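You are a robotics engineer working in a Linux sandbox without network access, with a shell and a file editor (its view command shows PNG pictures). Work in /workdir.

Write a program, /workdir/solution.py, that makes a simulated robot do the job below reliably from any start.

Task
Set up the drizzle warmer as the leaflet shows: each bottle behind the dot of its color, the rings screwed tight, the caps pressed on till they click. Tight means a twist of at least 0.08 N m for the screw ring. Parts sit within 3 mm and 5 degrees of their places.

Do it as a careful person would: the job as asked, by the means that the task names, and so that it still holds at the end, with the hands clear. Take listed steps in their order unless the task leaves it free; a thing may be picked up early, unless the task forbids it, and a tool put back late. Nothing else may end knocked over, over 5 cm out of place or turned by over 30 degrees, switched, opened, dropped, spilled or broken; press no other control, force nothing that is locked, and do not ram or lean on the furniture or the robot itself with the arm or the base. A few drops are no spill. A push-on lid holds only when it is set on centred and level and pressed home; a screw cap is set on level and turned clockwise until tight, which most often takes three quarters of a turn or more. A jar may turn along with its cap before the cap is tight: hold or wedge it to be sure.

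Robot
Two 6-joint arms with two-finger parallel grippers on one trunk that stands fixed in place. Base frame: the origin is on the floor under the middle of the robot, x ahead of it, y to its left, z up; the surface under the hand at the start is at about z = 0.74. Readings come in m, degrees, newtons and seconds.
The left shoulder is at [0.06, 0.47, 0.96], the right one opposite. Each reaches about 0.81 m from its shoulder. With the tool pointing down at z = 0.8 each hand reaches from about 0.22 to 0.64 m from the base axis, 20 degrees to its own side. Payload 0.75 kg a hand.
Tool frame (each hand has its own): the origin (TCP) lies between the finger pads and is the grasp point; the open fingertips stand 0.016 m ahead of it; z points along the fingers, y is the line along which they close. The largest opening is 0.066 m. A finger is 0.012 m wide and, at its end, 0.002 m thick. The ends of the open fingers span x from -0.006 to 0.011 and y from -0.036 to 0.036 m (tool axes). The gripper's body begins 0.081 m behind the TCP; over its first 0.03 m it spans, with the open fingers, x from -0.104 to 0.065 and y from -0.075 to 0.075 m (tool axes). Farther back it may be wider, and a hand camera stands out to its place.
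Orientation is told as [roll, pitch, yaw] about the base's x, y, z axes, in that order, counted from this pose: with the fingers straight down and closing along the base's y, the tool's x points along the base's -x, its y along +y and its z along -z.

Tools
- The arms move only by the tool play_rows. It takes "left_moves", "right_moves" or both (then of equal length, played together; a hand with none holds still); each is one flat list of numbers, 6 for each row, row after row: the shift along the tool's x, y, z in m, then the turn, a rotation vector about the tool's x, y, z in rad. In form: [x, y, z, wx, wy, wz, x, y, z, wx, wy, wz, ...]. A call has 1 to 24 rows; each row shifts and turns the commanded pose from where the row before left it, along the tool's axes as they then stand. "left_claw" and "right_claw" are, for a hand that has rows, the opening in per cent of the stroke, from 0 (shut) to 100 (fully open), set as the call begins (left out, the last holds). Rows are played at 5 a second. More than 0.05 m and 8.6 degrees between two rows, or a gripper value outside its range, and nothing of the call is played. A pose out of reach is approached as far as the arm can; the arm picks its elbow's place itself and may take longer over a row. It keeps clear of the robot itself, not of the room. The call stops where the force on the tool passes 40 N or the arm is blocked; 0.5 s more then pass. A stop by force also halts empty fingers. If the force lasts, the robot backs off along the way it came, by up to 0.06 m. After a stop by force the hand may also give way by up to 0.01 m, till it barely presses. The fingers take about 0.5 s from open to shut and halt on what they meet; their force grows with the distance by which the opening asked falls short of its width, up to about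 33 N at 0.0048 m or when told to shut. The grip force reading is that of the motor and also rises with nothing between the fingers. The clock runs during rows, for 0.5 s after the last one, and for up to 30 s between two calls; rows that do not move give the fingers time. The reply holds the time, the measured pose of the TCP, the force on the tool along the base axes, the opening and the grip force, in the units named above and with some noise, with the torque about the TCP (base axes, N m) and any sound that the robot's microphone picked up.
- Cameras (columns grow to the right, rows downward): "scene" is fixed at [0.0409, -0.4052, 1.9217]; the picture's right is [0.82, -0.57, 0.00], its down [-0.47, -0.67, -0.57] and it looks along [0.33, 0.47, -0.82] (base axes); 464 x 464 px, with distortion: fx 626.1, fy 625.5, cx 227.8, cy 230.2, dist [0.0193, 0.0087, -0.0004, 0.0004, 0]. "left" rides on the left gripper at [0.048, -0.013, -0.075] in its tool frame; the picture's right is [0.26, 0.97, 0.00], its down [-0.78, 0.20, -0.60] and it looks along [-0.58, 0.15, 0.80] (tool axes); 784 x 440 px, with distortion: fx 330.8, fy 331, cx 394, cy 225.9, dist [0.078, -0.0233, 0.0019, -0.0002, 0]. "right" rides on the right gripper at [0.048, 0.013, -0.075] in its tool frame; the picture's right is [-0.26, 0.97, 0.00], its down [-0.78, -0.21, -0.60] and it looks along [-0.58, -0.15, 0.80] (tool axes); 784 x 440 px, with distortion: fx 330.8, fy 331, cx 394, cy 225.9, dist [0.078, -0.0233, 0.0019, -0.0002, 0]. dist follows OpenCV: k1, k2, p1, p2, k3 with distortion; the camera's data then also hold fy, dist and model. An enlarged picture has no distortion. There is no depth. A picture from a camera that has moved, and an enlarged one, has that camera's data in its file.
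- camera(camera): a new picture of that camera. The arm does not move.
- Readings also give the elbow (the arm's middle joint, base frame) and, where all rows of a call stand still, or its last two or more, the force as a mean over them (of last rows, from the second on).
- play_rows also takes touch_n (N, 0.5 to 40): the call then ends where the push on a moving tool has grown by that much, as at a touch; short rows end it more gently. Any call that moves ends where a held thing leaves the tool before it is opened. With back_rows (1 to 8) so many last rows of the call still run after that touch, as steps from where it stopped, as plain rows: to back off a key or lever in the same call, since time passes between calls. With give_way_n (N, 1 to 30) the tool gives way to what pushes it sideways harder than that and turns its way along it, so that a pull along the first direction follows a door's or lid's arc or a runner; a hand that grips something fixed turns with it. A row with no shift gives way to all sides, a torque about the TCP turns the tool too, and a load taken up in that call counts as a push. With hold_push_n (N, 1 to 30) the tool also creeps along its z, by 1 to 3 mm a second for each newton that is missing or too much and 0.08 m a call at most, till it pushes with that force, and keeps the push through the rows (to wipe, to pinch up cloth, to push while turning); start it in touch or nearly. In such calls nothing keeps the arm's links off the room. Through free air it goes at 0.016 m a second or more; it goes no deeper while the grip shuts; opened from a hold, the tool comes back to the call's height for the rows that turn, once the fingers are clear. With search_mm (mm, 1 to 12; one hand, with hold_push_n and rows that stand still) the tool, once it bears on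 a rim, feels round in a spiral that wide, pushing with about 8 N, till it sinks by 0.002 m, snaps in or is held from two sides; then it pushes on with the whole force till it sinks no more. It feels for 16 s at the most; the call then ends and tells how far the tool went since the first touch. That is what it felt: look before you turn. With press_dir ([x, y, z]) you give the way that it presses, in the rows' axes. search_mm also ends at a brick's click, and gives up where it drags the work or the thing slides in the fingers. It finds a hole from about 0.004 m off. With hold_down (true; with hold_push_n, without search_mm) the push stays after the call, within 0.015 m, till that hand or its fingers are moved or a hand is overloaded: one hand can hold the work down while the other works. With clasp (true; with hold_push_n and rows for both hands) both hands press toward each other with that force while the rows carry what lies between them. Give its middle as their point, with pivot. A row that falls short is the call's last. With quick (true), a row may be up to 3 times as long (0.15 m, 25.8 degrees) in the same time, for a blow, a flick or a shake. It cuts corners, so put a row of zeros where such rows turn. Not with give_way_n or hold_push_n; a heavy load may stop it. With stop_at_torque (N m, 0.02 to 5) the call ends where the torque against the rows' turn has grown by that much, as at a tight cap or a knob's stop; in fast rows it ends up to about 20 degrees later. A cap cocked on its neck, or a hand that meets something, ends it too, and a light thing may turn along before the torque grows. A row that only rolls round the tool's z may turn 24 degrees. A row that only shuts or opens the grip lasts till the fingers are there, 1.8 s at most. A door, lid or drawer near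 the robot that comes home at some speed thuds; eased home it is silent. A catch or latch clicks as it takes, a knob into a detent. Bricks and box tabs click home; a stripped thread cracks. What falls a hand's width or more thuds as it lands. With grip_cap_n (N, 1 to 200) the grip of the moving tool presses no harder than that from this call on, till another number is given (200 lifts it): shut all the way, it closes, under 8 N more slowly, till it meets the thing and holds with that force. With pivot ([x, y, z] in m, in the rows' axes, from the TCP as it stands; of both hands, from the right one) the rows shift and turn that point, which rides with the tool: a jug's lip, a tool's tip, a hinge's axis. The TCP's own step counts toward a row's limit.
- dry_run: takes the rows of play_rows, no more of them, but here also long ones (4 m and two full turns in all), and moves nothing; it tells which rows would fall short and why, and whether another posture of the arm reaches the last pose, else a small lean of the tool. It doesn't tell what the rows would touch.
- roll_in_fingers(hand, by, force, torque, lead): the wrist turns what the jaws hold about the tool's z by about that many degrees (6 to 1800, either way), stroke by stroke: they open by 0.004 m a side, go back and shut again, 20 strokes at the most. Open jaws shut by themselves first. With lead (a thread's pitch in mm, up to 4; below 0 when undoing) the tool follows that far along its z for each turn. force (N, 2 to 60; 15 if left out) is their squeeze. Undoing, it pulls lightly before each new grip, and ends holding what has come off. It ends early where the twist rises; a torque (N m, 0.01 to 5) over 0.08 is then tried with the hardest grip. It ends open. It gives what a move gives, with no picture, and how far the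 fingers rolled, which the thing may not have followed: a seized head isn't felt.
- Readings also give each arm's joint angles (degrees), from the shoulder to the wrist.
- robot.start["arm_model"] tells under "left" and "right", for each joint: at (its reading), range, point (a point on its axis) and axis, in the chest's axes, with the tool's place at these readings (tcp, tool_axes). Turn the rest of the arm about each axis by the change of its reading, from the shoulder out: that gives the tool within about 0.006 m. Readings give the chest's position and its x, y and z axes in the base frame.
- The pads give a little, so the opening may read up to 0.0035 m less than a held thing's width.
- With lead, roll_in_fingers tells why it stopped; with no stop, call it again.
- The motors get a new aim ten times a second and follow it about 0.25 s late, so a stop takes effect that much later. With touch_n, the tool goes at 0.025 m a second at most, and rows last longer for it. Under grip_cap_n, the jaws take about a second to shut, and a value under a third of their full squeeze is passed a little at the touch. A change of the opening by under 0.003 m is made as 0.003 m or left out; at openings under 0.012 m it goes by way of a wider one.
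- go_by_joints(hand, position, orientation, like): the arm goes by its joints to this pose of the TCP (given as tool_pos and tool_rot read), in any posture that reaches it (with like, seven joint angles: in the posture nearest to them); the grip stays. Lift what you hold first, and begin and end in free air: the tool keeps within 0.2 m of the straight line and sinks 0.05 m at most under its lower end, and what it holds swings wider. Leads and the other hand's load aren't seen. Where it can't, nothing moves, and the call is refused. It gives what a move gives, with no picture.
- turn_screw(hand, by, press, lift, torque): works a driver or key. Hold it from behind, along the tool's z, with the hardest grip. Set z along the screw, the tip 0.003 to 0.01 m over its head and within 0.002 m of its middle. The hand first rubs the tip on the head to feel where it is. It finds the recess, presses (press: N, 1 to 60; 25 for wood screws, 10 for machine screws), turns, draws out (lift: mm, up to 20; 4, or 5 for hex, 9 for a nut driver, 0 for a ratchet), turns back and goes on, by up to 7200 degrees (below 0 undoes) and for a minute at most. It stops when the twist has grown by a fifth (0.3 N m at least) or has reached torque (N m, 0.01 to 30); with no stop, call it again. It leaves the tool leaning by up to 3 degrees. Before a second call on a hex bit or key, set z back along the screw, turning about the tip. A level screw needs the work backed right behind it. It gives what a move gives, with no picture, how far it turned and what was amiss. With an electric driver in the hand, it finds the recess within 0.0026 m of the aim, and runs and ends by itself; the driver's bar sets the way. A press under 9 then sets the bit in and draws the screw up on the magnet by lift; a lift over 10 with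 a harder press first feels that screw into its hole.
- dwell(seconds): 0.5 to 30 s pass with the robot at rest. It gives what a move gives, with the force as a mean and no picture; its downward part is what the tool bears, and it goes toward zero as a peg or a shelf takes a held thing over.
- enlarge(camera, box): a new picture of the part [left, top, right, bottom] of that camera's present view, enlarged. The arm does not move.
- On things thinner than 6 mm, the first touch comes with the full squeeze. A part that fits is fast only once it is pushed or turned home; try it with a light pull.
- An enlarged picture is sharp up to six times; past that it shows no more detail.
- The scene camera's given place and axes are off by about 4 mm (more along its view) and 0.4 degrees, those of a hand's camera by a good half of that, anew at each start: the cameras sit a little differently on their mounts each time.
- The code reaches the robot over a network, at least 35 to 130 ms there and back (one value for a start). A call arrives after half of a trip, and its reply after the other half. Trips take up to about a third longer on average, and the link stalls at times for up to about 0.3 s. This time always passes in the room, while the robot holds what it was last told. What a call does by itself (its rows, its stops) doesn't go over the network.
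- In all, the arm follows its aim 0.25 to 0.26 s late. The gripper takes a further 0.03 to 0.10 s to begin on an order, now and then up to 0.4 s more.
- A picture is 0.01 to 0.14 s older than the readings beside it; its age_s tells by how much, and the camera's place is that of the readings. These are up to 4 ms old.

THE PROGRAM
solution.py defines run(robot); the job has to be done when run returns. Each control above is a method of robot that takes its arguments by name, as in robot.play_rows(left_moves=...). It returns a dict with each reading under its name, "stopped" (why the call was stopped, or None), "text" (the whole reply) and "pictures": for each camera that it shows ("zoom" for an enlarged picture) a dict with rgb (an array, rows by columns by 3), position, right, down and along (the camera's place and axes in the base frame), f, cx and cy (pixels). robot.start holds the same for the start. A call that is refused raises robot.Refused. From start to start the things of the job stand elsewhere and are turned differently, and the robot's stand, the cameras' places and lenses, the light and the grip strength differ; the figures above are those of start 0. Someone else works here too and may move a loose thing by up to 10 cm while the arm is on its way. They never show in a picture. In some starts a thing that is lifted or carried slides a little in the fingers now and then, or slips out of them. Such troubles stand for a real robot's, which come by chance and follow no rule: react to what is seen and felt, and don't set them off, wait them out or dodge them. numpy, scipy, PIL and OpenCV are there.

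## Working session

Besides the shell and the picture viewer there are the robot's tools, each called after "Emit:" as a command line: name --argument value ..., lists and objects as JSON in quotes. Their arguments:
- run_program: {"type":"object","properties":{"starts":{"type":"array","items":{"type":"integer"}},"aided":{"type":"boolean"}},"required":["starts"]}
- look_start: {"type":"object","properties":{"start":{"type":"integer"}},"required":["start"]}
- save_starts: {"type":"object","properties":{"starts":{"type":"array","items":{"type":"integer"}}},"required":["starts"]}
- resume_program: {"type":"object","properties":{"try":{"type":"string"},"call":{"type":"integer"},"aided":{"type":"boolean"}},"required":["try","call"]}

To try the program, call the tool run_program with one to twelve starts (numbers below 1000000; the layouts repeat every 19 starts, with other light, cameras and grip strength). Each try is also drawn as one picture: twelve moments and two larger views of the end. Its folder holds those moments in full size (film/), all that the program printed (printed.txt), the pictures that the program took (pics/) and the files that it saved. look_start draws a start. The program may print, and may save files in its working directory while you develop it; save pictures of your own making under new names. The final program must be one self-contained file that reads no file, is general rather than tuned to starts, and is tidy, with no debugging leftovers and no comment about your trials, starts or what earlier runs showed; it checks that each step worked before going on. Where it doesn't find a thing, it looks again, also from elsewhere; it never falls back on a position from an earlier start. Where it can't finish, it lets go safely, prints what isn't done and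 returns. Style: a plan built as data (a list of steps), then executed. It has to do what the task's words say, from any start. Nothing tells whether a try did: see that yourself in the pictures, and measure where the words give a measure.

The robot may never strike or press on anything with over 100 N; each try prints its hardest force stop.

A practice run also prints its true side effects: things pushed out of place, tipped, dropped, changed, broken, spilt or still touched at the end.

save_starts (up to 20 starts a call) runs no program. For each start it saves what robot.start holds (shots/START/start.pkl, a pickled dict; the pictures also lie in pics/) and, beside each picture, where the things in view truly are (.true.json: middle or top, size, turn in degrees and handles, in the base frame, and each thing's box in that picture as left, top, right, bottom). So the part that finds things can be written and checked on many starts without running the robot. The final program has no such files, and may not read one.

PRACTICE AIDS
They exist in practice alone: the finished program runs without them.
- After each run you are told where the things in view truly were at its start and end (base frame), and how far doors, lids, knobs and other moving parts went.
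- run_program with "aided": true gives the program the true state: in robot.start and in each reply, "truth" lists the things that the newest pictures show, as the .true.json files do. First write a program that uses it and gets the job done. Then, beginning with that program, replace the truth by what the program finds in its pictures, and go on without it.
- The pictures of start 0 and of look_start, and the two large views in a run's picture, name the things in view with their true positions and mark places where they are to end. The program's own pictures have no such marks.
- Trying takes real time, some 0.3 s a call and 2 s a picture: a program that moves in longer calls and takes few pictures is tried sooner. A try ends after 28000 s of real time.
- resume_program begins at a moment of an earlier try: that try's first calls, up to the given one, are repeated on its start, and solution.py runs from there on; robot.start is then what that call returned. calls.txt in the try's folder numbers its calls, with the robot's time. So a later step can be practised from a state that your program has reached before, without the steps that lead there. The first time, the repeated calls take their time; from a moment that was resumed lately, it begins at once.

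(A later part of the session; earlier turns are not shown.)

View /workdir/runs/068_start135/film.png

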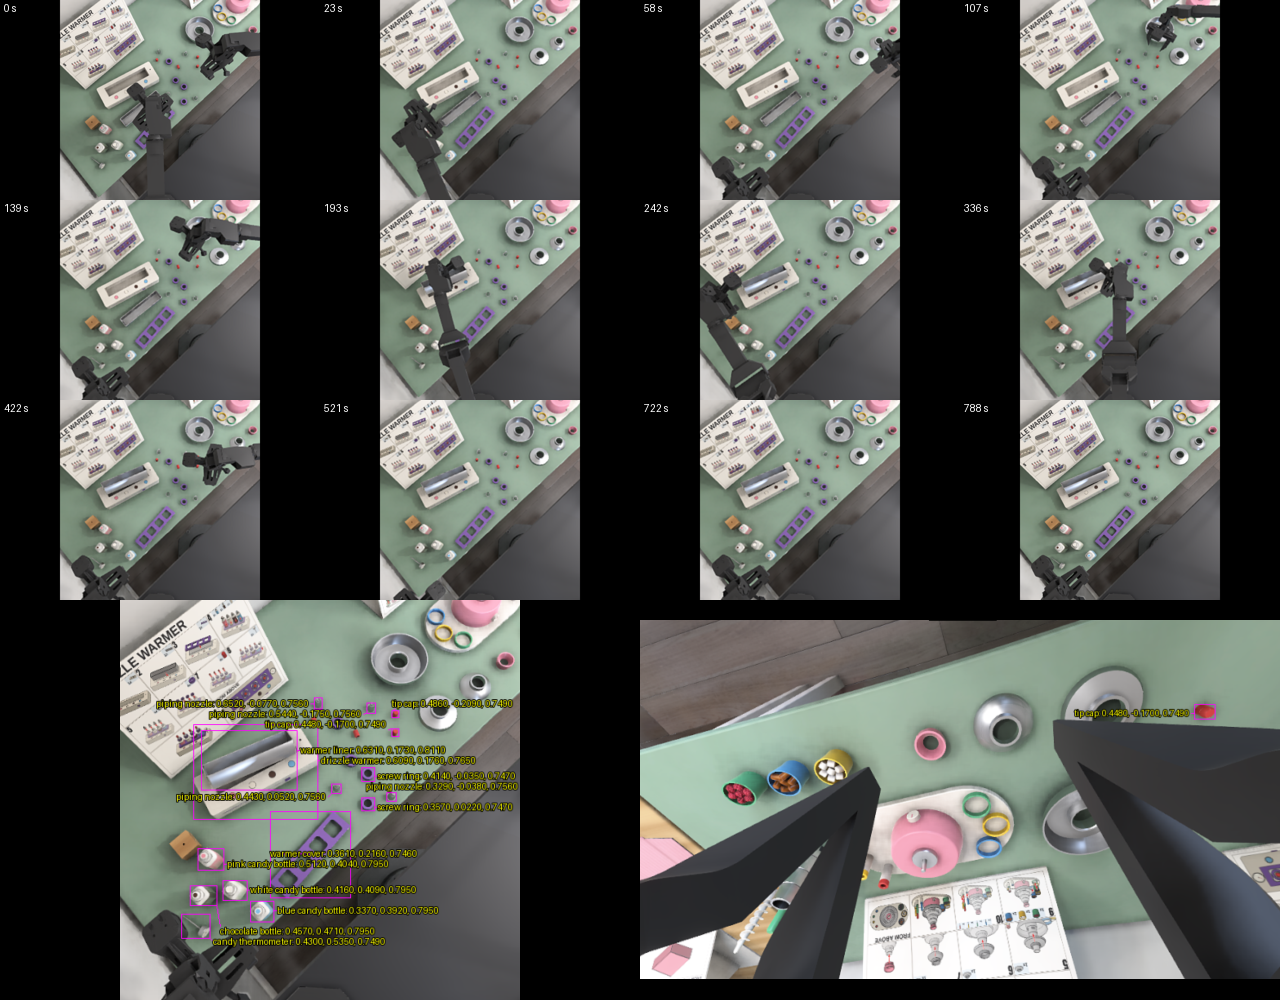

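```bash
cd /workdir && wc -l src/*.py && cat src/70_job.py
```

```text
    29 src/00_head.py
    84 src/10_geom.py
    76 src/20_kin.py
    95 src/25_view.py
   257 src/26_shape.py
   162 src/27_parts.py
   309 src/30_arm.py
   162 src/40_calib.py
   109 src/45_map.py
   252 src/46_find.py
    92 src/50_terrain.py
    96 src/55_route.py
   344 src/60_world.py
   165 src/65_handling.py
   541 src/70_job.py
    56 src/90_run.py
  2829 total
# ---------------------------------------------------------------------------------------------
# The steps of the job
# ---------------------------------------------------------------------------------------------

SEATS = {"cover": [(0, COVER_SEAT)], "bottle": [(x, BOTTLE_SEAT) for x in SLOT_X],
         "cap": [(x, BOTTLE_SEAT + CAP_SEAT) for x in SLOT_X], "ring": [(x, BOTTLE_SEAT + RING_SEAT) for x in SLOT_X]}
LINER_TOP, NECK_TOP, NOZZLE_TOP = LINER_SEAT + 46 * MM, BOTTLE.height, NOZZLE_SEAT + NOZZLE.height
PROBE_MOUTH = flat(PROBE_HOLE[0] * MM, PROBE_HOLE[1] * MM, WARMER_TOP)
NECK, SPOUT = Shape(*BOTTLE.lofts[1:]), Shape(*NOZZLE.lofts[1:])
MOUTH = Shape(Loft([(20, 8), (50, 8)], at=PROBE_HOLE), WARMER.lofts[2])
# Where to aim, in mm along and across the hand, when an insertion has missed.
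FEELING_ROUND = [(0, 0), (0, 0), (1.2, 0), (-1.2, 0), (0, 1.2)]
PECKS = [[(0, 0), (2.5, 0), (-2.5, 0)], [(0, 2.2), (0, -2.2), (0, 0)], [(5, 0), (-5, 0), (2.5, 2.5)],
         [(-2.5, -2.5), (2.5, -2.5), (-2.5, 2.5)]]
# How far a boxy part is pushed into its first corner (mm, along and across), try by try.
CORNER_PUSHES = [(1.2, 2), (2.2, 2.5), (1.2, 2), (0.4, 3), (3, 2)]
BOTTLE_PUSHES = [(1.5, 1.5), (1.5, 1.5), (2.5, 2.5), (0.7, 0.7)]
RING_GRIP, SNUG, TIGHT, HARDEST_PUSH = 17, 0.066, 0.11, 34
SWING_STEP, SLOW_STEP, BOTTLE_PLAY = np.array([5, 3, 7]) * DEG
LOOSE_TURNING, FULL_TURNING, MOST_TURNING = np.array([850, 1150, 2000]) * DEG


def raised(pose, height):
    return pose @ frame(Z * height)


def hover(world, arm, pose):
    """Holds the part above a pose, so that the camera sees past it to what lies there."""
    tool = arm.load.tool_for(pose)
    step = -tool[:3, :3] @ [18 * MM, 0, 30 * MM]
    world.travel(arm, shifted(tool, np.r_[step[:2], max(step[2], 28 * MM)]))


def tip_in(arm, rim, half, tilts, way, push, deep, end):
    """Brings a boxy part into (way 1) or over (way -1) a rim: one corner first, then the rest.

    `rim` is the part's pose with its foot level with the rim; the other arguments are in mm and degrees.
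    At the end of the arm's reach the part keeps some of its tilt.
    """
    load, sides = arm.load, np.sign((arm.shoulder - rim[:3, 3]) @ rim[:3, :2])
    corner = np.r_[sides * half, 0] * MM
    pitch, roll = rim[:3, 1] * sides[0] * tilts[0] * DEG, -rim[:3, 0] * sides[1] * tilts[1] * DEG

    def tool(spin, toward_corner, height):
        step = np.r_[sides * way * toward_corner, height] * MM
        return load.tool_for(shifted(swung(rim, apply(rim, corner), spin), rim[:3, :3] @ step))

    top = tool(pitch + roll, -3, 16)
    level = next((spin for spin in np.outer(np.arange(6) / 10, roll)
                  if arm.readings_for(tool(spin, 0, -end))[1] < SHOULDER_STOP), 0.6 * roll)
    arm.settle(tool(pitch + roll, -3, 3), top, apply(load.hold, corner), MM)
    arm.drop(tool(pitch + roll, -3, -deep), top)
    arm.through([tool(spin, np.array(push), -deep) for spin in (pitch + roll, roll, level)])
    arm.through([tool(level, 0, -end)], 4 * MM)


def set_on(arm, pose, deep, aim):
    """Lowers a round part onto a pose, off it by `aim`, and `deep` beyond it."""
    forward = -unit(arm.here[:3, 0] * [1, 1, 0])
    goal = shifted(arm.load.tool_for(pose), np.dot(aim, [forward, np.cross(Z, forward)]) * MM)
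    top = shifted(goal, Z * 14 * MM)
    arm.settle(shifted(goal, Z * 3 * MM), top, arm.load.hold[:3, 3])
    arm.drop(shifted(goal, -Z * deep), top)


def press_home(arm, goal):
    """Presses straight down, harder and harder, until a click is heard or the tool slips."""
    before = arm.clicks
    for _ in range(26):
        miss = difference(goal, arm.here)
        free = arm.play([nudged(arm.aim, np.r_[0.7 * miss[:2], -3 * MM, 0.5 * miss[3:]])])
        if arm.clicks > before or not free or arm.push > HARDEST_PUSH or max(miss[2], norm(miss[:2])) > 4 * MM:
            break


def sunk(turned):
    """How far a ring has gone down its thread after being turned that far."""
    return np.minimum(turned / FULL_TURNING, 1) * (RING_START - RING_SEAT)


def short_of(arm, seat):
    """How far the held part is above its seat."""
    return arm.load.thing.pose[2, 3] - seat[2, 3]


def seated(arm, seat, slack=2.5 * MM):
    """Whether the held part has come down to its seat without giving way between the fingers."""
    if short_of(arm, seat) < slack:
        with contextlib.suppress(Setback):
            check_hold(arm)
    thing = arm.load.thing
    return short_of(arm, seat) < slack and lean_of(thing.pose) < min((slack + MM) / thing.kind.shape.radius, 6 * DEG)


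def sits_on(thing, seat):
    """Whether a part stands upright on a seat."""
    shape, gap = thing.kind.shape, thing.pose - seat
    rise = abs(apply(gap, shape.surface[:, [0]] * X)[:, 2]).max()
    return rise < (4 if shape.long else 3) * MM and norm(gap[:2, 3]) < 8 * MM and lean_of(thing.pose) < 5 * DEG


def check_seat(thing, fit):
    """Counts a part as loose again unless the fit shows it on its seat."""
    seat, thing.pose, thing.lost = thing.pose, fit.pose, fit.support < SEEN * thing.kind.sure
    if thing.lost or not sits_on(thing, seat):
        thing.placed, thing.lost = False, thing.lost or thing.kind.shape.long
        raise Setback(f"the {thing.kind.name} does not sit as it should")
    thing.pose = seat


class Job:
    def __init__(self, robot):
        self.world = World(robot)
        self.stacks = [{} for _ in SLOT_X]
        self.turned = [0.0 for _ in SLOT_X]

    @property
    def clicks(self):
        return sum(arm.clicks for arm in self.world.arms)

    def one(self, name):
        thing = self.world.all(name)[0]
        if thing.lost:
            self.world.find_again(thing)
        return thing

    def loose(self, name):
        return [thing for thing in self.world.all(name) if not thing.placed]

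    def in_place(self, name, place):
        """Whether a part is at its place on the warmer already: it may have slipped there, or been doubted wrongly."""
        thing = self.world.all(name)[0]
        thing.seat = self.one("warmer").pose @ place
        if sits_on(self.one(name), thing.seat):
            thing.pose, thing.placed = thing.seat, True
        return thing.placed

    def solids(self, but=()):
        """What may hide some of the warmer and its contents."""
        held = [arm.load.thing for arm in self.world.arms if arm.load]
        return [thing.solid for thing in self.world.things
                if (thing.placed and thing.kind.name != "liner" or thing in held) and thing not in but]

    def finish(self, arm, seat, slot=None):
        """Lets go of a part that has reached its seat."""
        thing = arm.load.thing
        let_go(arm)
        thing.pose, thing.placed = seat, True
        if slot is not None:
            self.stacks[slot][thing.kind.name] = thing
        return thing

    # -- looking

    def survey(self):
        world = self.world
        views = world.photograph()
        world.take_stock(views)
        for kind in KINDS.values():
            world.things += [Thing(kind, flat(0.4, 0.2, TABLE), 0) for _ in range(kind.count - len(world.all(kind.name)))]
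        world.things = [thing for thing in world.things if len(thing.kind.holds) or thing.kind.name == "warmer"
                        or thing.support > thing.kind.sure]
        for thing in sorted(world.things, key=lambda thing: -thing.support):
            if thing.support < thing.kind.sure or thing.kind.name == "cap" and lean_of(thing.pose) > 45 * DEG:
                world.find_again(thing)
        world.match_colours(views)

    def sight(self, thing, view):
        """Fits the warmer or its cover to a view; returns whether it is where it was."""
        fit = Fit(thing.kind.shape, thing.pose, [view], on_table(thing, 1.5), self.solids([thing]))
        if fit.support > 0.8 * thing.kind.sure:
            self.world.relocate(thing, fit.pose)
        return fit.support > 0.8 * thing.kind.sure

    def sight_from_beside(self, arm, name, pose, offset):
        """Holds the part beside the pose that it is to come to, and looks at it and at what it goes onto."""
        world, thing = self.world, self.one(name)
        hiders = self.solids([thing, arm.load.thing])
        for goal in world.stand_offs(arm, pose, offset, thing, hiders)[:5:2]:
            world.travel(arm, goal)
            view = arm.look()
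            check_hold(arm, view if arm.load.thing.kind.shape.long else None)
            if self.sight(thing, view):
                return thing.pose
        self.one("warmer").lost = True
        raise Setback(f"the {name} is not where it was")

    def sight_top(self, slot, view):
        """Finds the top of a bottle, or of the nozzle on it, and returns the bottle's pose."""
        stack = self.stacks[slot]
        own = stack.get("nozzle", stack["bottle"])
        shape = SPOUT if "ring" in stack else NOZZLE if "nozzle" in stack else NECK
        fit = Fit(shape, own.pose, [view], freedoms((1.5, 1.5, 0.2)), self.solids([own, stack["bottle"]]))
        if fit.support < SEEN * own.kind.sure:
            self.one("warmer").lost = True
            raise Setback(f"the top of bottle {slot + 1} is not where it was")
        step = (fit.pose - own.pose)[:3, 3] * [1, 1, 0]
        for thing in stack.values():
            thing.pose = shifted(thing.pose, step)
        return stack["bottle"].pose

    def aim_at_top(self, arm, slot, level):
        """Looks at the held part and the bottle's top in one picture; returns the bottle's pose."""
        over = raised(self.stacks[slot]["bottle"].pose, level)
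        hover(self.world, arm, over)
        view = arm.look(np.vstack([arm.load.thing.points, over[:3, 3] - Z * 15 * MM]), 16 * MM)
        check_hold(arm, view)
        return self.sight_top(slot, view)

    def look_over(self, slot):
        """Looks at a bottle from three sides; returns the fit of every part of its stack, and its yaw."""
        world, stack = self.world, self.stacks[slot]
        bottle, solids = stack["bottle"], self.solids(stack.values()) + [self.one("warmer").solid]
        views = world.examine(apply(bottle.pose, Z * (RING_SEAT + 8 * MM)), 0.04, 3, world.arms[:1])
        fits = {}
        for name, thing in stack.items():
            freedom = freedoms((1.5, 1.5, 1), (0.5, 0.5, 4)) if thing is bottle else freedoms((1.5, 1.5, 3), (2, 2, 0))
            others = solids + [other.solid for other in stack.values() if other is not thing]
            fits[name] = Fit(thing.kind.shape, thing.pose, views, freedom, others)
            if thing is bottle:
                singles = [Fit(BOTTLE, fits[name].pose, [view], freedoms((0.6, 0.6, 0.6), (0, 0, 3)), others) for view in views]
        yaws = [wrap(yaw_of(fit.pose) - yaw_of(self.one("cover").pose), np.pi / 2) for fit in (fits["bottle"], *singles)]
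        return fits, float(np.median(yaws))

    # -- liner, cover and bottles

    def aim_at_warmer(self, arm, level):
        """Looks at the held part and the warmer from beside it, then brings the part over it."""
        warmer = self.sight_from_beside(arm, "warmer", raised(self.one("warmer").pose, level), np.array([-0.11, 0, 0.08]))
        self.world.travel(arm, shifted(arm.load.tool_for(raised(warmer, level)), Z * 0.035))
        return warmer

    def leave_in_well(self, arm, seat):
        """Lets go of the liner or the cover and looks whether it has stayed level on its seat."""
        thing = self.finish(arm, seat)
        freedom = freedoms((1, 1, 2), (0.5, 1.5, 0.3), seat[:3, :3])
        check_seat(thing, Fit(thing.kind.shape, seat, [arm.look()], freedom))

    def put_liner(self):
        world = self.world
        if self.in_place("liner", frame(Z * LINER_SEAT)):
            return
        above_seat = raised(self.one("warmer").pose, LINER_SEAT + 12 * MM)
        arm = bring(world, world.all("liner"), above_seat, 0.04, world.all("warmer"))
        for push in CORNER_PUSHES:
            warmer = self.aim_at_warmer(arm, WARMER_TOP)
            rim, seat = raised(warmer, WARMER_TOP), raised(warmer, LINER_SEAT)
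            tip_in(arm, rim, (115, 25), (2.5, 10), 1, push, 5, 12)
            tips = apply(arm.load.tool_for(seat), [FINGERTIP + side * Y * STROKE / 2 for side in (1, -1)])
            early = max(TABLE + WARMER_TOP + 2 * MM - tips[:, 2].min(), 0)
            if short_of(arm, rim) < -4 * MM:
                arm.lower(arm.load.tool_for(raised(seat, early or -2 * MM)), arm.load.hold[:3, 3], 6 * MM, 8 * MM)
            if seated(arm, seat, early + 2.5 * MM):
                self.leave_in_well(arm, seat)
                return
            arm.lift(0.05)
        raise Setback("the liner does not go into the well")

    def put_cover(self):
        world = self.world
        if self.in_place("cover", frame(Z * COVER_SEAT)):
            return
        arm = bring(world, world.all("cover"), raised(self.one("warmer").pose, COVER_SEAT), 0.03, world.all("liner"))
        for push in CORNER_PUSHES:
            warmer = self.aim_at_warmer(arm, LINER_TOP)
            seat = raised(warmer, COVER_SEAT)
            tip_in(arm, raised(warmer, LINER_TOP), (116, 26), (2, 9), -1, push, 5, 7)
            arm.lower(arm.load.tool_for(raised(seat, -4 * MM)), arm.load.hold[:3, 3], 6 * MM, 8 * MM)
            if seated(arm, seat, 2 * MM):
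                self.leave_in_well(arm, seat)
                return
            arm.lift(0.03)
        raise Setback("the cover does not go onto the liner")

    def bottle_seat(self, slot):
        return self.one("cover").pose @ flat(SLOT_X[slot] * MM, 0, BOTTLE_SEAT - COVER_SEAT)

    def clear_parts(self, *coming):
        """Brings forward the small parts that could not be reached once the `coming` ones are in place."""
        world, warmer = self.world, self.one("warmer").pose
        later = [Thing(KINDS[name], warmer @ flat(x * MM, 0, level)) for name in coming for x, level in SEATS[name]]
        world.find_lost()
        for name in ("nozzle", "ring", "cap", "thermometer"):
            for thing in self.loose(name):
                move = world.clearing_move(thing, later)
                if move and np.isfinite(move.cost):
                    take(world, move)
                    set_down(world, move.arm)

    def put_bottle(self, slot):
        world = self.world
        self.one("warmer")
        bottles = [bottle for bottle in world.all("bottle") if bottle.slot == slot]
        arm = bring(world, bottles, self.bottle_seat(slot), 0.06)
        depth = COVER_SEAT + COVER.height - BOTTLE_SEAT
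        for push in BOTTLE_PUSHES:
            self.sight_from_beside(arm, "cover", raised(self.bottle_seat(slot), depth), Z * 0.03)
            seat = self.bottle_seat(slot)
            world.travel(arm, arm.load.tool_for(raised(seat, depth + 0.028)))
            tip_in(arm, raised(seat, depth), (18, 18), (7, 7), 1, push, 4, 12)
            if short_of(arm, seat) < depth - 7 * MM:
                arm.lower(arm.load.tool_for(raised(seat, 4 * MM)), arm.load.hold[:3, 3], 14 * MM, 10 * MM)
            arm.lower(arm.load.tool_for(raised(seat, -2 * MM)), arm.load.hold[:3, 3], 6 * MM, 6 * MM)
            if short_of(arm, seat) < 2.5 * MM:
                self.finish(arm, seat, slot)
                return
            arm.lift(0.03)
        raise Setback(f"bottle {slot + 1} does not go into its hole")

    # -- nozzles, rings and caps

    def bring_to_bottle(self, name, slot, level):
        """Takes up a loose part for a bottle; one that sits badly on that bottle comes first."""
        self.one("warmer")
        stack = self.stacks[slot]
        parts = [stack.pop(name)] if name in stack else self.loose(name)
        return bring(self.world, parts, raised(stack["bottle"].pose, level), 0.045, list(stack.values()))

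    def put_nozzle(self, slot):
        arm = self.bring_to_bottle("nozzle", slot, NOZZLE_SEAT)
        for aim in FEELING_ROUND:
            bottle = self.aim_at_top(arm, slot, NECK_TOP)
            seat = raised(bottle, NOZZLE_SEAT)
            set_on(arm, raised(bottle, NECK_TOP), 7 * MM, aim)
            if short_of(arm, seat) < 4.5 * MM:
                arm.slide(-Z * 4 * MM)
            if seated(arm, seat, 4 * MM):
                check_seat(self.finish(arm, seat, slot), self.look_over(slot)[0]["nozzle"])
                return
            arm.lift(0.02)
        raise Setback(f"no nozzle goes onto bottle {slot + 1}")

    def put_ring(self, slot):
        stack, back = self.stacks[slot], BOTTLE_PLAY
        if "ring" not in stack:
            self.lay_ring(slot)
        for _ in range(3):
            self.screw_ring(slot, back)
            fits, yaw = self.look_over(slot)
            if fits["ring"].pose[2, 3] > stack["ring"].pose[2, 3] + 2.2 * MM:
                raise Setback(f"the ring of bottle {slot + 1} has stuck on its way down")
            if abs(yaw) < 3.5 * DEG:
                return
            back = np.clip(back - 0.8 * yaw, 0.4 * BOTTLE_PLAY, 1.6 * BOTTLE_PLAY)
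        print(f"Bottle {slot + 1} may not stand quite square in its hole.")

    def lay_ring(self, slot):
        arm = self.bring_to_bottle("ring", slot, RING_START)
        for aim in FEELING_ROUND:
            bottle = self.aim_at_top(arm, slot, NOZZLE_TOP)
            seat = raised(bottle, RING_START)
            set_on(arm, raised(bottle, NOZZLE_TOP), 28 * MM, aim)
            arm.lower(arm.load.tool_for(raised(seat, -2 * MM)), arm.load.hold[:3, 3], 4 * MM, 3 * MM)
            if short_of(arm, seat) < 2.5 * MM:
                self.finish(arm, seat, slot)
                return
            arm.lift(0.045)
        raise Setback(f"no ring goes onto bottle {slot + 1}")

    def swing(self, slot):
        """Tool poses round a bottle's ring, in clockwise order, at the least pitch that leaves room to turn."""
        arm, stack = self.world.arms[0], self.stacks[slot]
        centre = apply(stack["bottle"].pose, Z * (RING_START + RING.height / 2))
        terrain = self.world.terrain(list(stack.values()))
        yaws = heading(centre - arm.shoulder) - np.arange(-30, 31) * SWING_STEP
        options = []
        for pitch in np.arange(0, 46, PITCH_STEP) * DEG:
            poses = np.array([hand_pose(centre, yaw, pitch) for yaw in yaws])
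            poses = poses @ frame(-(FINGERTIP - 4 * MM * Z) if pitch else -(FINGERTIP - 5 * MM * Z) * Z)
            runs, _ = ndimage.label(pose_costs(arm, poses, opening_for(2 * RING.radius), terrain, Z * 0.02) < 6 + 3 * pitch)
            if runs.any():
                longest = poses[runs == np.bincount(runs[runs > 0]).argmax()]
                options.append((min(len(longest), 24) - pitch / DEG / 3, longest))
        if not options:
            raise Setback(f"the hand cannot turn round bottle {slot + 1}")
        return max(options, key=lambda option: option[0])[1]

    def reach_ring(self, slot):
        """Brings the open fingers down round a ring; returns the swing that begins there."""
        arm, stack = self.world.arms[0], self.stacks[slot]
        arm.grip(opening_for(2 * RING.radius))
        self.one("warmer")
        poses = self.swing(slot)
        self.world.travel(arm, shifted(poses[0], Z * 0.07))
        before = stack["bottle"].pose
        step = (self.sight_top(slot, arm.look(stack["nozzle"].points, 14 * MM)) - before)[:3, 3]
        first = shifted(poses[0], step - Z * sunk(self.turned[slot]))
        arm.settle(first, shifted(first, Z * 0.02), FINGERTIP, 0.8 * MM)
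        arm.rest()
        return [shifted(pose, step) for pose in poses]

    def turn_through(self, poses, step=ROW_SPIN, **options):
        """Turns the hand round a ring; returns False if the turn was cut short."""
        arm = self.world.arms[0]
        if poses[0][2, 2] < -0.999:
            arm.spin(sum(wrap(yaw_of(a) - yaw_of(b)) for a, b in zip([arm.here, *poses], poses)), step, **options)
        else:
            arm.follow([arm.readings_for(pose) for pose in poses], **options)
        return not arm.reply["stopped"]

    def turn_by(self, slot, angle, **options):
        """Turns the hand slowly about a bottle's axis."""
        arm, axis = self.world.arms[0], self.stacks[slot]["bottle"].middle
        shares = np.linspace(0, 1, int(abs(angle) / SLOW_STEP) + 2)[1:]
        return self.turn_through([swung(arm.here, axis, Z * angle * share) for share in shares], SLOW_STEP, **options)

    def hold_ring(self, slot):
        arm = self.world.arms[0]
        arm.grip(0, RING_GRIP * np.clip(1 + (self.turned[slot] - FULL_TURNING) / (2 * np.pi), 1, 2), rows=6)
        if abs(arm.opening - 2 * RING.radius) > 4 * MM:
            raise Setback(f"the fingers did not close on the ring of bottle {slot + 1}")

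    def release_ring(self):
        self.world.arms[0].grip(opening_for(2 * RING.radius), rows=2)

    def stroke(self, slot, poses, idle, proving):
        """Turns the held ring through some poses; returns False as soon as it resists."""
        arm = self.world.arms[0]
        for first in range(0, len(poses), 14):
            late = self.turned[slot] + first * SWING_STEP > LOOSE_TURNING
            free = self.turn_through(poses[first:first + 14], SLOW_STEP if late or proving else 15 * DEG,
                                     stop_at_torque=SNUG if late and not proving else TIGHT)
            if not free or arm.twist > idle + TIGHT:
                arm.rest()
                return False
        return True

    def screw_ring(self, slot, back):
        """Turns a ring until it resists two strokes running; the bottle, dragged along, is then turned back."""
        arm, stack = self.world.arms[0], self.stacks[slot]
        poses = self.reach_ring(slot)
        self.turn_by(slot, -SWING_STEP)
        idle, resisted, most = arm.twist, False, self.turned[slot] + MOST_TURNING
        while self.turned[slot] < most:
            depths = sunk(self.turned[slot] + np.arange(len(poses)) * SWING_STEP)
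            path = [shifted(pose, -Z * depth) for pose, depth in zip(poses, depths)]
            for tolerance in (0.8 * MM, 1.5 * MM):
                if norm(arm.miss(path[1], FINGERTIP)) > tolerance:
                    arm.slide(0.7 * arm.miss(path[1], FINGERTIP))
            self.hold_ring(slot)
            if not resisted:
                arm.slide(-Z * (depths[-1] - depths[0]), [1])
            free = self.stroke(slot, path[2:10] if resisted else path[2:], idle, resisted)
            reached = int(np.argmin([abs(wrap(yaw_of(pose) - yaw_of(arm.here))) for pose in poses]))
            self.release_ring()
            if resisted and not free:
                self.hold_ring(slot)
                self.turn_by(slot, back)
                self.release_ring()
                arm.lift(0.065)
                stack["ring"].pose = raised(stack["bottle"].pose, RING_SEAT)
                return
            self.turn_through([shifted(pose, -Z * depths[reached]) for pose in poses[max(reached, 2):0:-1]])
            self.turned[slot] += max((reached - 1) * SWING_STEP, 20 * DEG)
            resisted = not free
        raise Setback(f"the ring of bottle {slot + 1} does not come tight")

    def put_cap(self, slot):
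        """Only the click tells that a cap is on; without one it is pushed from above, from one side after another."""
        stack, before = self.stacks[slot], self.clicks
        if "cap" not in stack:
            self.lay_cap(slot)
        for side in (0.5, 0.25, 0.75):
            if self.clicks > before:
                break
            fit = self.look_over(slot)[0]["cap"]
            if fit.support < SEEN * stack["cap"].kind.sure:
                check_seat(stack.pop("cap"), fit)
            self.push_cap(slot, fit.pose, side)
        if self.clicks == before:
            raise Setback(f"the cap of bottle {slot + 1} does not click")

    def lay_cap(self, slot):
        """Sets a cap on a nozzle and presses it down."""
        arm = self.bring_to_bottle("cap", slot, CAP_SEAT)
        for aim in FEELING_ROUND:
            bottle = self.aim_at_top(arm, slot, NOZZLE_TOP)
            seat = raised(bottle, CAP_SEAT)
            set_on(arm, raised(bottle, NOZZLE_TOP), 5 * MM, aim)
            if short_of(arm, raised(bottle, NOZZLE_TOP)) < -2 * MM:
                press_home(arm, arm.load.tool_for(seat))
                self.finish(arm, seat, slot)
                return
            arm.lift(0.02)
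        raise Setback(f"no cap goes onto bottle {slot + 1}")

    def push_cap(self, slot, pose, side):
        """Pushes on a cap with the shut fingers, provided that they come down on its middle."""
        arm, poses = self.world.arms[0], self.swing(slot)
        goal = poses[int(len(poses) * side)]
        goal = shifted(goal, apply(pose, Z * CAP.height) - apply(goal, FINGERTIP))
        top = shifted(goal, Z * 15 * MM)
        self.world.travel(arm, shifted(goal, Z * 30 * MM))
        arm.grip(0, rows=3)
        arm.settle(shifted(goal, Z * 5 * MM), top, FINGERTIP, MM)
        arm.drop(goal, top)
        if norm(arm.miss(goal, FINGERTIP)[:2]) < 2.5 * MM:
            press_home(arm, goal)
        arm.rest()
        arm.lift(30 * MM)

    # -- thermometer

    def aim_at_hole(self, arm):
        """Looks at the held thermometer and at its hole; returns the pose of the hole's mouth."""
        warmer = self.sight_from_beside(arm, "warmer", self.one("warmer").pose @ PROBE_MOUTH, Z * 0.02)
        view = arm.look((warmer @ PROBE_MOUTH)[:3, 3], 20 * MM)
        fit = Fit(MOUTH, warmer, [view], freedoms((1, 1, 0.2)), self.solids())
        mouth = (fit.pose if fit.support > 0.6 else warmer) @ PROBE_MOUTH
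        self.world.travel(arm, arm.load.tool_for(raised(mouth, 0.02)))
        return mouth

    def put_thermometer(self):
        """Where the hand has no room to take it all the way down, the stem slides the last bit by itself."""
        world, depth, probes = self.world, WARMER_TOP - PROBE_SEAT, self.world.all("thermometer")
        if self.in_place("thermometer", raised(PROBE_MOUTH, -depth)):
            return
        for early in np.array([0, 8, 16]) * MM:
            goal = raised(self.one("warmer").pose @ PROBE_MOUTH, early - depth)
            if Choices(world.arms, probes[0].kind, goal, world.terrain(probes), 0.045 - early).cost.min() < 8:
                break
        arm = bring(world, probes, goal, 0.045 - early)
        for aims in PECKS:
            mouth = self.aim_at_hole(arm)
            seat = raised(mouth, -depth)
            for aim in aims:
                set_on(arm, mouth, 6 * MM, aim)
                if short_of(arm, mouth) < -2.2 * MM:
                    arm.lower(arm.load.tool_for(raised(seat, early or -3 * MM)), arm.load.hold[:3, 3], 6 * MM, 6 * MM)
                    break
                arm.lift(0.012)
                check_hold(arm)
            if seated(arm, seat, early + 2.5 * MM):
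                probe = self.finish(arm, seat)
                views = world.examine(probe.middle + Z * 0.02, 0.04)
                check_seat(probe, Fit(PROBE, seat, views, freedoms((1, 1, 3), (2, 2, 0)), self.solids([probe])))
                return
            arm.lift(0.02 - short_of(arm, mouth))
        raise Setback("the thermometer does not go into its hole")
```

```bash
cd /workdir && cat src/30_arm.py
```

```text
# ---------------------------------------------------------------------------------------------
# One arm: calibrated pose, motion with friction compensation, gripper and camera
# ---------------------------------------------------------------------------------------------

ROW_SHIFT, ROW_TURN, ROW_SPIN, MAX_ROWS = 0.048, 8.3 * DEG, 23 * DEG, 24
CAMERA_PLACE = np.array([0.048, -0.013, -0.075])
# Six joint offsets, four sags per unit of torque, then shift and turn of the camera and of the arm's foot.
ERROR_SPREAD = np.r_[[3 * DEG] * 6, np.array([0.02, 0.05, 0.1, 0.1]) * DEG,
                     [3 * MM] * 3, [0.3 * DEG] * 3, [2 * MM] * 3, [0.2 * DEG] * 3]
# A joint rests short of its aim by: a bias, a share of its load, and friction without and with load.
LAG_GUESS = np.array([[0, 0, 0.17, 0], [0, -0.11, 0.1, 0.08], [0, -0.09, 0.15, 0.06],
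                      [0, 0, 0.1, 0], [0, 0, 0.15, 0], [0, 0, 0.15, 0]]) * DEG
LAG_SPREAD = np.array([0.1, 0.04, 0.1, 0.03]) * DEG
LAG_NOISE = 0.12 * DEG
DROP_BIAS = np.array([0, -0.15, -0.15, 0, 0, 0]) * DEG
BLOCKED, ASTRAY = 4 * MM, 20 * MM
RUN_UP = np.array([0, 1.6, 2.2, 0, 1.2, 0]) * DEG
RUN_UP_HEIGHT, SHOULDER_SHARE = 10 * MM, 0.75


class Lag:
    """How far each joint rests short of its aim; learnt from the arm's own moves."""

    def __init__(self, linkage, bias=np.zeros(6)):
        self.linkage, self.fit = linkage, LAG_GUESS + np.outer(bias, [1, 0, 0, 0])
        self.normal, self.moment = np.tile(np.diag(LAG_SPREAD ** -2.0), (6, 1, 1)), self.fit * LAG_SPREAD ** -2.0

    def terms(self, q, ways):
        load = self.linkage.gravity(q)
        return np.c_[np.ones(6), load, ways, ways * abs(load)]

    def __call__(self, q, ways):
        return (self.terms(q, ways) * self.fit).sum(1)

    def learn(self, q, ways, lag):
        terms = self.terms(q, ways)
        for j in np.nonzero((ways != 0) & (abs(lag - self(q, ways)) < DEG))[0]:
            self.normal[j] += np.outer(terms[j], terms[j]) / LAG_NOISE ** 2
            self.moment[j] += terms[j] * lag[j] / LAG_NOISE ** 2
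            self.fit[j] = np.linalg.solve(self.normal[j], self.moment[j])


class Arm(Linkage):
    def __init__(self, robot, side):
        start, model = robot.start, robot.start["arm_model"][side]
        super().__init__(np.array(start["chest position"]).round(3) + model["point"][1])
        self.robot, self.side = robot, side
        self.mirror = mirror = 1 if side == "left" else -1
        self.signs = np.array([-mirror, 1, 1, -mirror, 1, -mirror])
        self.errors, self.finger_sights, self.table_tint = np.zeros(len(ERROR_SPREAD)), [], None
        self.load, self.parked, self.shunned, self.clicks = None, False, [], 0
        self.read(start)
        self.aim = self.pose(self.q)
        picture = start["pictures"][side]
        axes = np.array([picture[k] for k in ("right", "down", "along")]).T
        self.mount = frame(CAMERA_PLACE * [1, mirror, 1], turn(rotvec(self.aim[:3, :3].T @ axes)))
        self.picture_size = np.array(picture["rgb"].shape[1::-1])
        self.lens = View(picture, self)
        self.lag, self.drop_lag, self.trim = Lag(self), Lag(self, DROP_BIAS), np.zeros(6)

    # -- state

    def read(self, reply):
        """Takes in a reply; the rounded joint and tool readings are merged into one posture."""
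        self.reply = reply
        q = np.delete(reply[f"{self.side}_joint angles"], 2) * self.signs * DEG
        axes = Rotation.from_euler("xyz", reply[f"{self.side}_tool_rot"], degrees=True).as_matrix()
        miss = difference(frame(reply[f"{self.side}_tool_pos"], axes @ DOWN), self.pose(q))
        weights = np.array([1 / (0.1 * MM)] * 3 + [1 / (0.1 * DEG)] * 3)
        slope = self.jacobian(q) * weights[:, None]
        self.q = q + np.linalg.solve(slope.T @ slope + np.eye(6) / (0.1 * DEG) ** 2, slope.T @ (miss * weights))
        self.opening = reply[f"{self.side}_width"]
        self.clicks += len(re.findall("heard.*(?:snap|click)", reply["text"]))

    def joint_errors(self, q, errors):
        return errors[:6] + np.r_[0, errors[6:10], 0] * self.gravity(q)

    def stand(self, errors):
        return shifted(swung(np.eye(4), self.shoulder, errors[19:]), errors[16:19])

    def tool_pose(self, q, errors):
        return self.stand(errors) @ self.pose(q + self.joint_errors(q, errors))

    def camera_pose(self, q, errors):
        return self.tool_pose(q, errors) @ nudged(self.mount, errors[10:16])

    def sight_fingers(self, views):
        """Notes where the edges of the open fingers show; this pins the camera to the tool."""
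        fits = [Fit(FINGERTIPS, v.tool, [v], freedoms((3, 3, 3), (0.2, 0.2, 0.2), v.tool[:3, :3])) for v in views]
        places = np.array([apply(inverse(fit.pose), view.eye) for fit, view in zip(fits, views)])
        for fit, place in zip(fits, places):
            if fit.support > 0.6 and norm(place - np.median(places, axis=0)) < 0.6 * MM:
                outline = fit.outlines[0]
                gaps, clear = outline.nearest_edges(2)
                weights = (clear > 0.7) * (abs(gaps) < 0.8) / (0.2 * np.sqrt(len(gaps)))
                self.finger_sights.append((apply(inverse(fit.pose), outline.points),
                                           outline.normals * weights[:, None],
                                           outline.spots + gaps[:, None] * outline.normals))

    def fingertip_misses(self, errors):
        into_camera = inverse(nudged(self.mount, errors[10:16]))
        return np.concatenate([[0]] + [((self.lens.pixels(apply(into_camera, points)) - spots) * normals).sum(1)
                                       for points, normals, spots in self.finger_sights])

    @property
    def here(self):
        """The tool's true pose."""
        return self.tool_pose(self.q, self.errors)

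    @property
    def push(self):
        """The force with which the tool bears down."""
        return self.reply[f"{self.side}_wrist_force"][2]

    @property
    def twist(self):
        """The torque about the tool's z axis."""
        return abs(np.array(self.reply[f"{self.side}_wrist_torque"]) @ self.here[:3, 2])

    def readings_for(self, pose):
        q = self.joints(inverse(self.stand(self.errors)) @ pose)
        return q - self.joint_errors(q, self.errors)

    # -- motion

    def take_reply(self, reply):
        """Takes in the reply to a move; returns False if the move was cut short."""
        self.read(reply)
        if reply["stopped"]:
            self.aim = self.pose(self.q)
        if self.load:
            self.load.follow(self)
        return not reply["stopped"]

    def play(self, aims, **options):
        """Sends the motors through these aims, one row each; returns False if the call was cut short."""
        rows, last = [], self.aim
        for pose in aims:
            twist = difference(pose, last)
            parts = int(max(norm(twist[:3]) / ROW_SHIFT, norm(twist[3:]) / ROW_TURN)) + 1
            for _ in range(parts):
                rows.append(np.r_[twist[:3] @ last[:3, :3], twist[3:] @ last[:3, :3]] / parts)
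                last = nudged(last, twist / parts)
        self.aim = last
        for part in np.array_split(np.array(rows).round(7), -(-len(rows) // MAX_ROWS)):
            if not self.take_reply(self.robot.play_rows(**{f"{self.side}_moves": part.ravel().tolist()}, **options)):
                return False
        return True

    def spin(self, angle, step=ROW_SPIN, **options):
        """Turns the tool about its own z axis; returns False if the call was cut short."""
        rows = min(int(abs(angle) / step) + 1, MAX_ROWS)
        self.aim = self.aim @ flat(0, 0, 0, angle)
        moves = [0, 0, 0, 0, 0, float(angle) / rows] * rows
        return self.take_reply(self.robot.play_rows(**{f"{self.side}_moves": moves}, **options))

    def jump(self, q):
        """Goes to a posture by the joints; afterwards the motors' aim is known exactly."""
        aim = self.pose(q)
        angles = Rotation.from_matrix(aim[:3, :3] @ DOWN).as_euler("xyz", degrees=True)
        try:
            reply = self.robot.go_by_joints(hand=self.side, position=aim[:3, 3].tolist(), orientation=angles.tolist(),
                                            like=np.insert(q * self.signs / DEG, 2, 0).tolist())
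        except self.robot.Refused:
            start = self.joints(self.aim)
            return self.play([self.pose(between) for between in
                              np.linspace(start, q, int(abs(q - start).max() / (5 * DEG)) + 2)[1:]])
        self.aim = aim
        return self.take_reply(reply)

    def go(self, q):
        """Goes to a posture by the joints, leading each by what its friction holds back."""
        return self.jump(q + self.lag(q, np.sign(q - self.q) * (RUN_UP > 0)))

    def rest(self):
        """Aims the motors at where the arm is, so that it presses on nothing."""
        self.jump(self.q + self.lag(self.q, np.zeros(6)))

    def follow(self, path, **options):
        """Follows a list of joint readings, each joint led by what its friction holds back."""
        aims, ways, anchor = [], np.zeros(6), self.q.copy()
        travel = np.ptp(np.vstack([self.q, path]), axis=0)
        for q in path:
            moved = (abs(q - anchor) > 0.03 * DEG) & (travel > 0.1 * DEG)
            ways = np.where(moved, np.sign(q - anchor), ways)
            anchor = np.where(moved, q, anchor)
            aims.append(self.pose(q + self.lag(q, ways)))
        self.play(aims, **options)
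        return ways

    def line(self, start, end, pace):
        """Joint readings along a straight move that starts and ends gently."""
        twist = difference(end, start)
        rows = int(max(norm(twist[:3]) / pace, norm(twist[3:]) / (5.5 * DEG)) * 1.3) + 3
        return [self.readings_for(nudged(start, twist * s)) for s in eased(rows)]

    def through(self, poses, pace=6 * MM, **options):
        """Goes through some poses at an even, slow pace."""
        path = []
        for last, pose in zip([self.here, *poses], poses):
            twist = difference(pose, last)
            rows = int(max(norm(twist[:3]) / pace, norm(twist[3:]) / (2.5 * DEG))) + 1
            path += [self.readings_for(nudged(last, twist * (k + 1) / rows)) for k in range(rows)]
        self.follow(path, **options)

    def lift(self, height):
        self.move(self.within_reach(shifted(self.here, Z * height)))

    def move(self, pose, pace=0.03):
        before = self.q
        ways = self.follow(self.line(self.here, pose, pace))
        self.lag.learn(self.q, np.where(abs(self.q - before) > 2.5 * DEG, ways, 0), self.joints(self.aim) - self.q)

    def slide(self, step, shares=(0.6, 0.9, 1.0), **options):
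        """Shifts the motors' aim without turning it."""
        return self.play([shifted(self.aim, step * share) for share in shares], **options)

    def miss(self, pose, point):
        """From where a point of the tool is to where `pose` puts it."""
        return apply(pose, point) - apply(self.here, point)

    def drop(self, pose, top):
        """Comes down from `top` in one brisk move, after a run-up that takes the slack out of the joints.

        The tool nods a little about what it holds, so that the shoulder, which sticks most, keeps moving.
        """
        goal, start = self.readings_for(pose), self.readings_for(top)
        slope = self.jacobian(start)
        lever = top[:3, :3] @ (self.load.hold[:3, 3] if self.load else FINGERTIP)
        sink, nod = np.linalg.solve(slope, np.c_[np.r_[-Z, 0, 0, 0], np.r_[np.cross(lever, slope[3:, 1]), slope[3:, 1]]]).T
        nod *= max(-SHOULDER_SHARE / slope[2, 1] - sink[1], 0) / max(nod[1], 0.5)
        start -= nod * min(top[2, 3] - pose[2, 3], 25 * MM)
        ways = np.where(sink + nod < 0, -1, 1) * (RUN_UP > 0)
        back = -ways * RUN_UP
        back[1] += min((RUN_UP_HEIGHT - slope[2] @ back) / slope[2, 1], 0)
        lead = self.drop_lag(goal, ways) + self.trim
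        if not any(self.jump(start + back + lead) and self.jump(start + lead) for _ in range(2)):
            raise Setback(f"the {self.side} arm has met something: {self.reply['stopped']}")
        self.jump(goal + lead)
        return ways

    def settle(self, pose, top, point=np.zeros(3), tolerance=0.6 * MM, afresh=True):
        """Drops onto a pose in free air, trimming the joints until a point of the tool lands right."""
        if afresh:
            self.trim = np.zeros(6)
        for gain in (0.9, 0.7, 0.5, 0.0):
            ways = self.drop(pose, top)
            miss = self.miss(pose, point)
            if not afresh and miss[2] < -BLOCKED:
                break
            if norm(miss) > ASTRAY or self.reply["stopped"]:
                raise Setback(f"the {self.side} arm does not get where it should")
            self.trim += gain * (self.readings_for(pose) - self.q) * (0.5 if norm(miss) < tolerance else 1)
            if miss[2] > -BLOCKED:
                self.trim += self.drop_lag(self.q, ways)
                self.drop_lag.learn(self.q, ways, self.joints(self.aim) - self.q)
                self.trim -= self.drop_lag(self.q, ways)
            if norm(miss) < tolerance:
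                break

    def lower(self, pose, point=np.zeros(3), press=4 * MM, stride=4 * MM):
        """Goes down to a pose, or until the aim is `press` farther than the tool; returns the height left."""
        owed = 0.0
        while True:
            miss = self.miss(pose, point)
            if miss[2] > -0.4 * MM or owed > press:
                return -miss[2]
            step = min(stride, max(-miss[2], 1 * MM))
            if not self.slide(np.r_[np.clip(miss[:2], -MM, MM) * (owed < press / 2), -step], (0.5, 1.0)):
                return -self.miss(pose, point)[2]
            owed = max(owed + step - (self.miss(pose, point)[2] - miss[2]), 0)

    def grip(self, opening, force=200, rows=1):
        self.play([self.aim] * rows, grip_cap_n=force,
                  **{f"{self.side}_claw": float(np.clip(100 * opening / STROKE, 0, 100))})

    # -- camera

    def view_from(self, tool):
        """The view that the camera would have with the tool at a pose, less its picture."""
        view = copy.copy(self.lens)
        view.tool, view.pose, view.opening = tool, tool @ nudged(self.mount, self.errors[10:16]), self.opening
        return view

    def look(self, points=None, margin=0.0):
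        """A picture, enlarged as far as it still shows these points with a margin round them.

        The arm is first given time to stop swinging.
        """
        self.take_reply(self.robot.dwell(seconds=0.5))
        if points is not None:
            local = apply(inverse(self.camera_pose(self.q, self.errors)), np.reshape(points, (-1, 3)))
            spots, border = self.lens.pixels(local), margin * self.lens.focal[0] / np.maximum(local[:, 2:], 0.05)
            low, high = (spots - border).min(0), (spots + border).max(0)
            half = self.picture_size / 2 * max(((high - low) / self.picture_size).max(), 1 / 5)
            if half[0] < 0.4 * self.picture_size[0]:
                middle = np.clip((low + high) / 2, half, self.picture_size - half)
                box = np.r_[middle - half, middle + half].round().astype(int).tolist()
                return View(self.robot.enlarge(camera=self.side, box=box)["pictures"]["zoom"], self)
        return View(self.robot.camera(camera=self.side)["pictures"][self.side], self)


def eased(rows):
    """Shares of the way at the end of each row, slow over the first two and the last three rows."""
    index = np.arange(rows)
    speed = np.minimum(np.minimum((index + 1) / 2, ((rows - index) / 3) ** 1.5), 1)
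    return np.cumsum(speed) / speed.sum()
```

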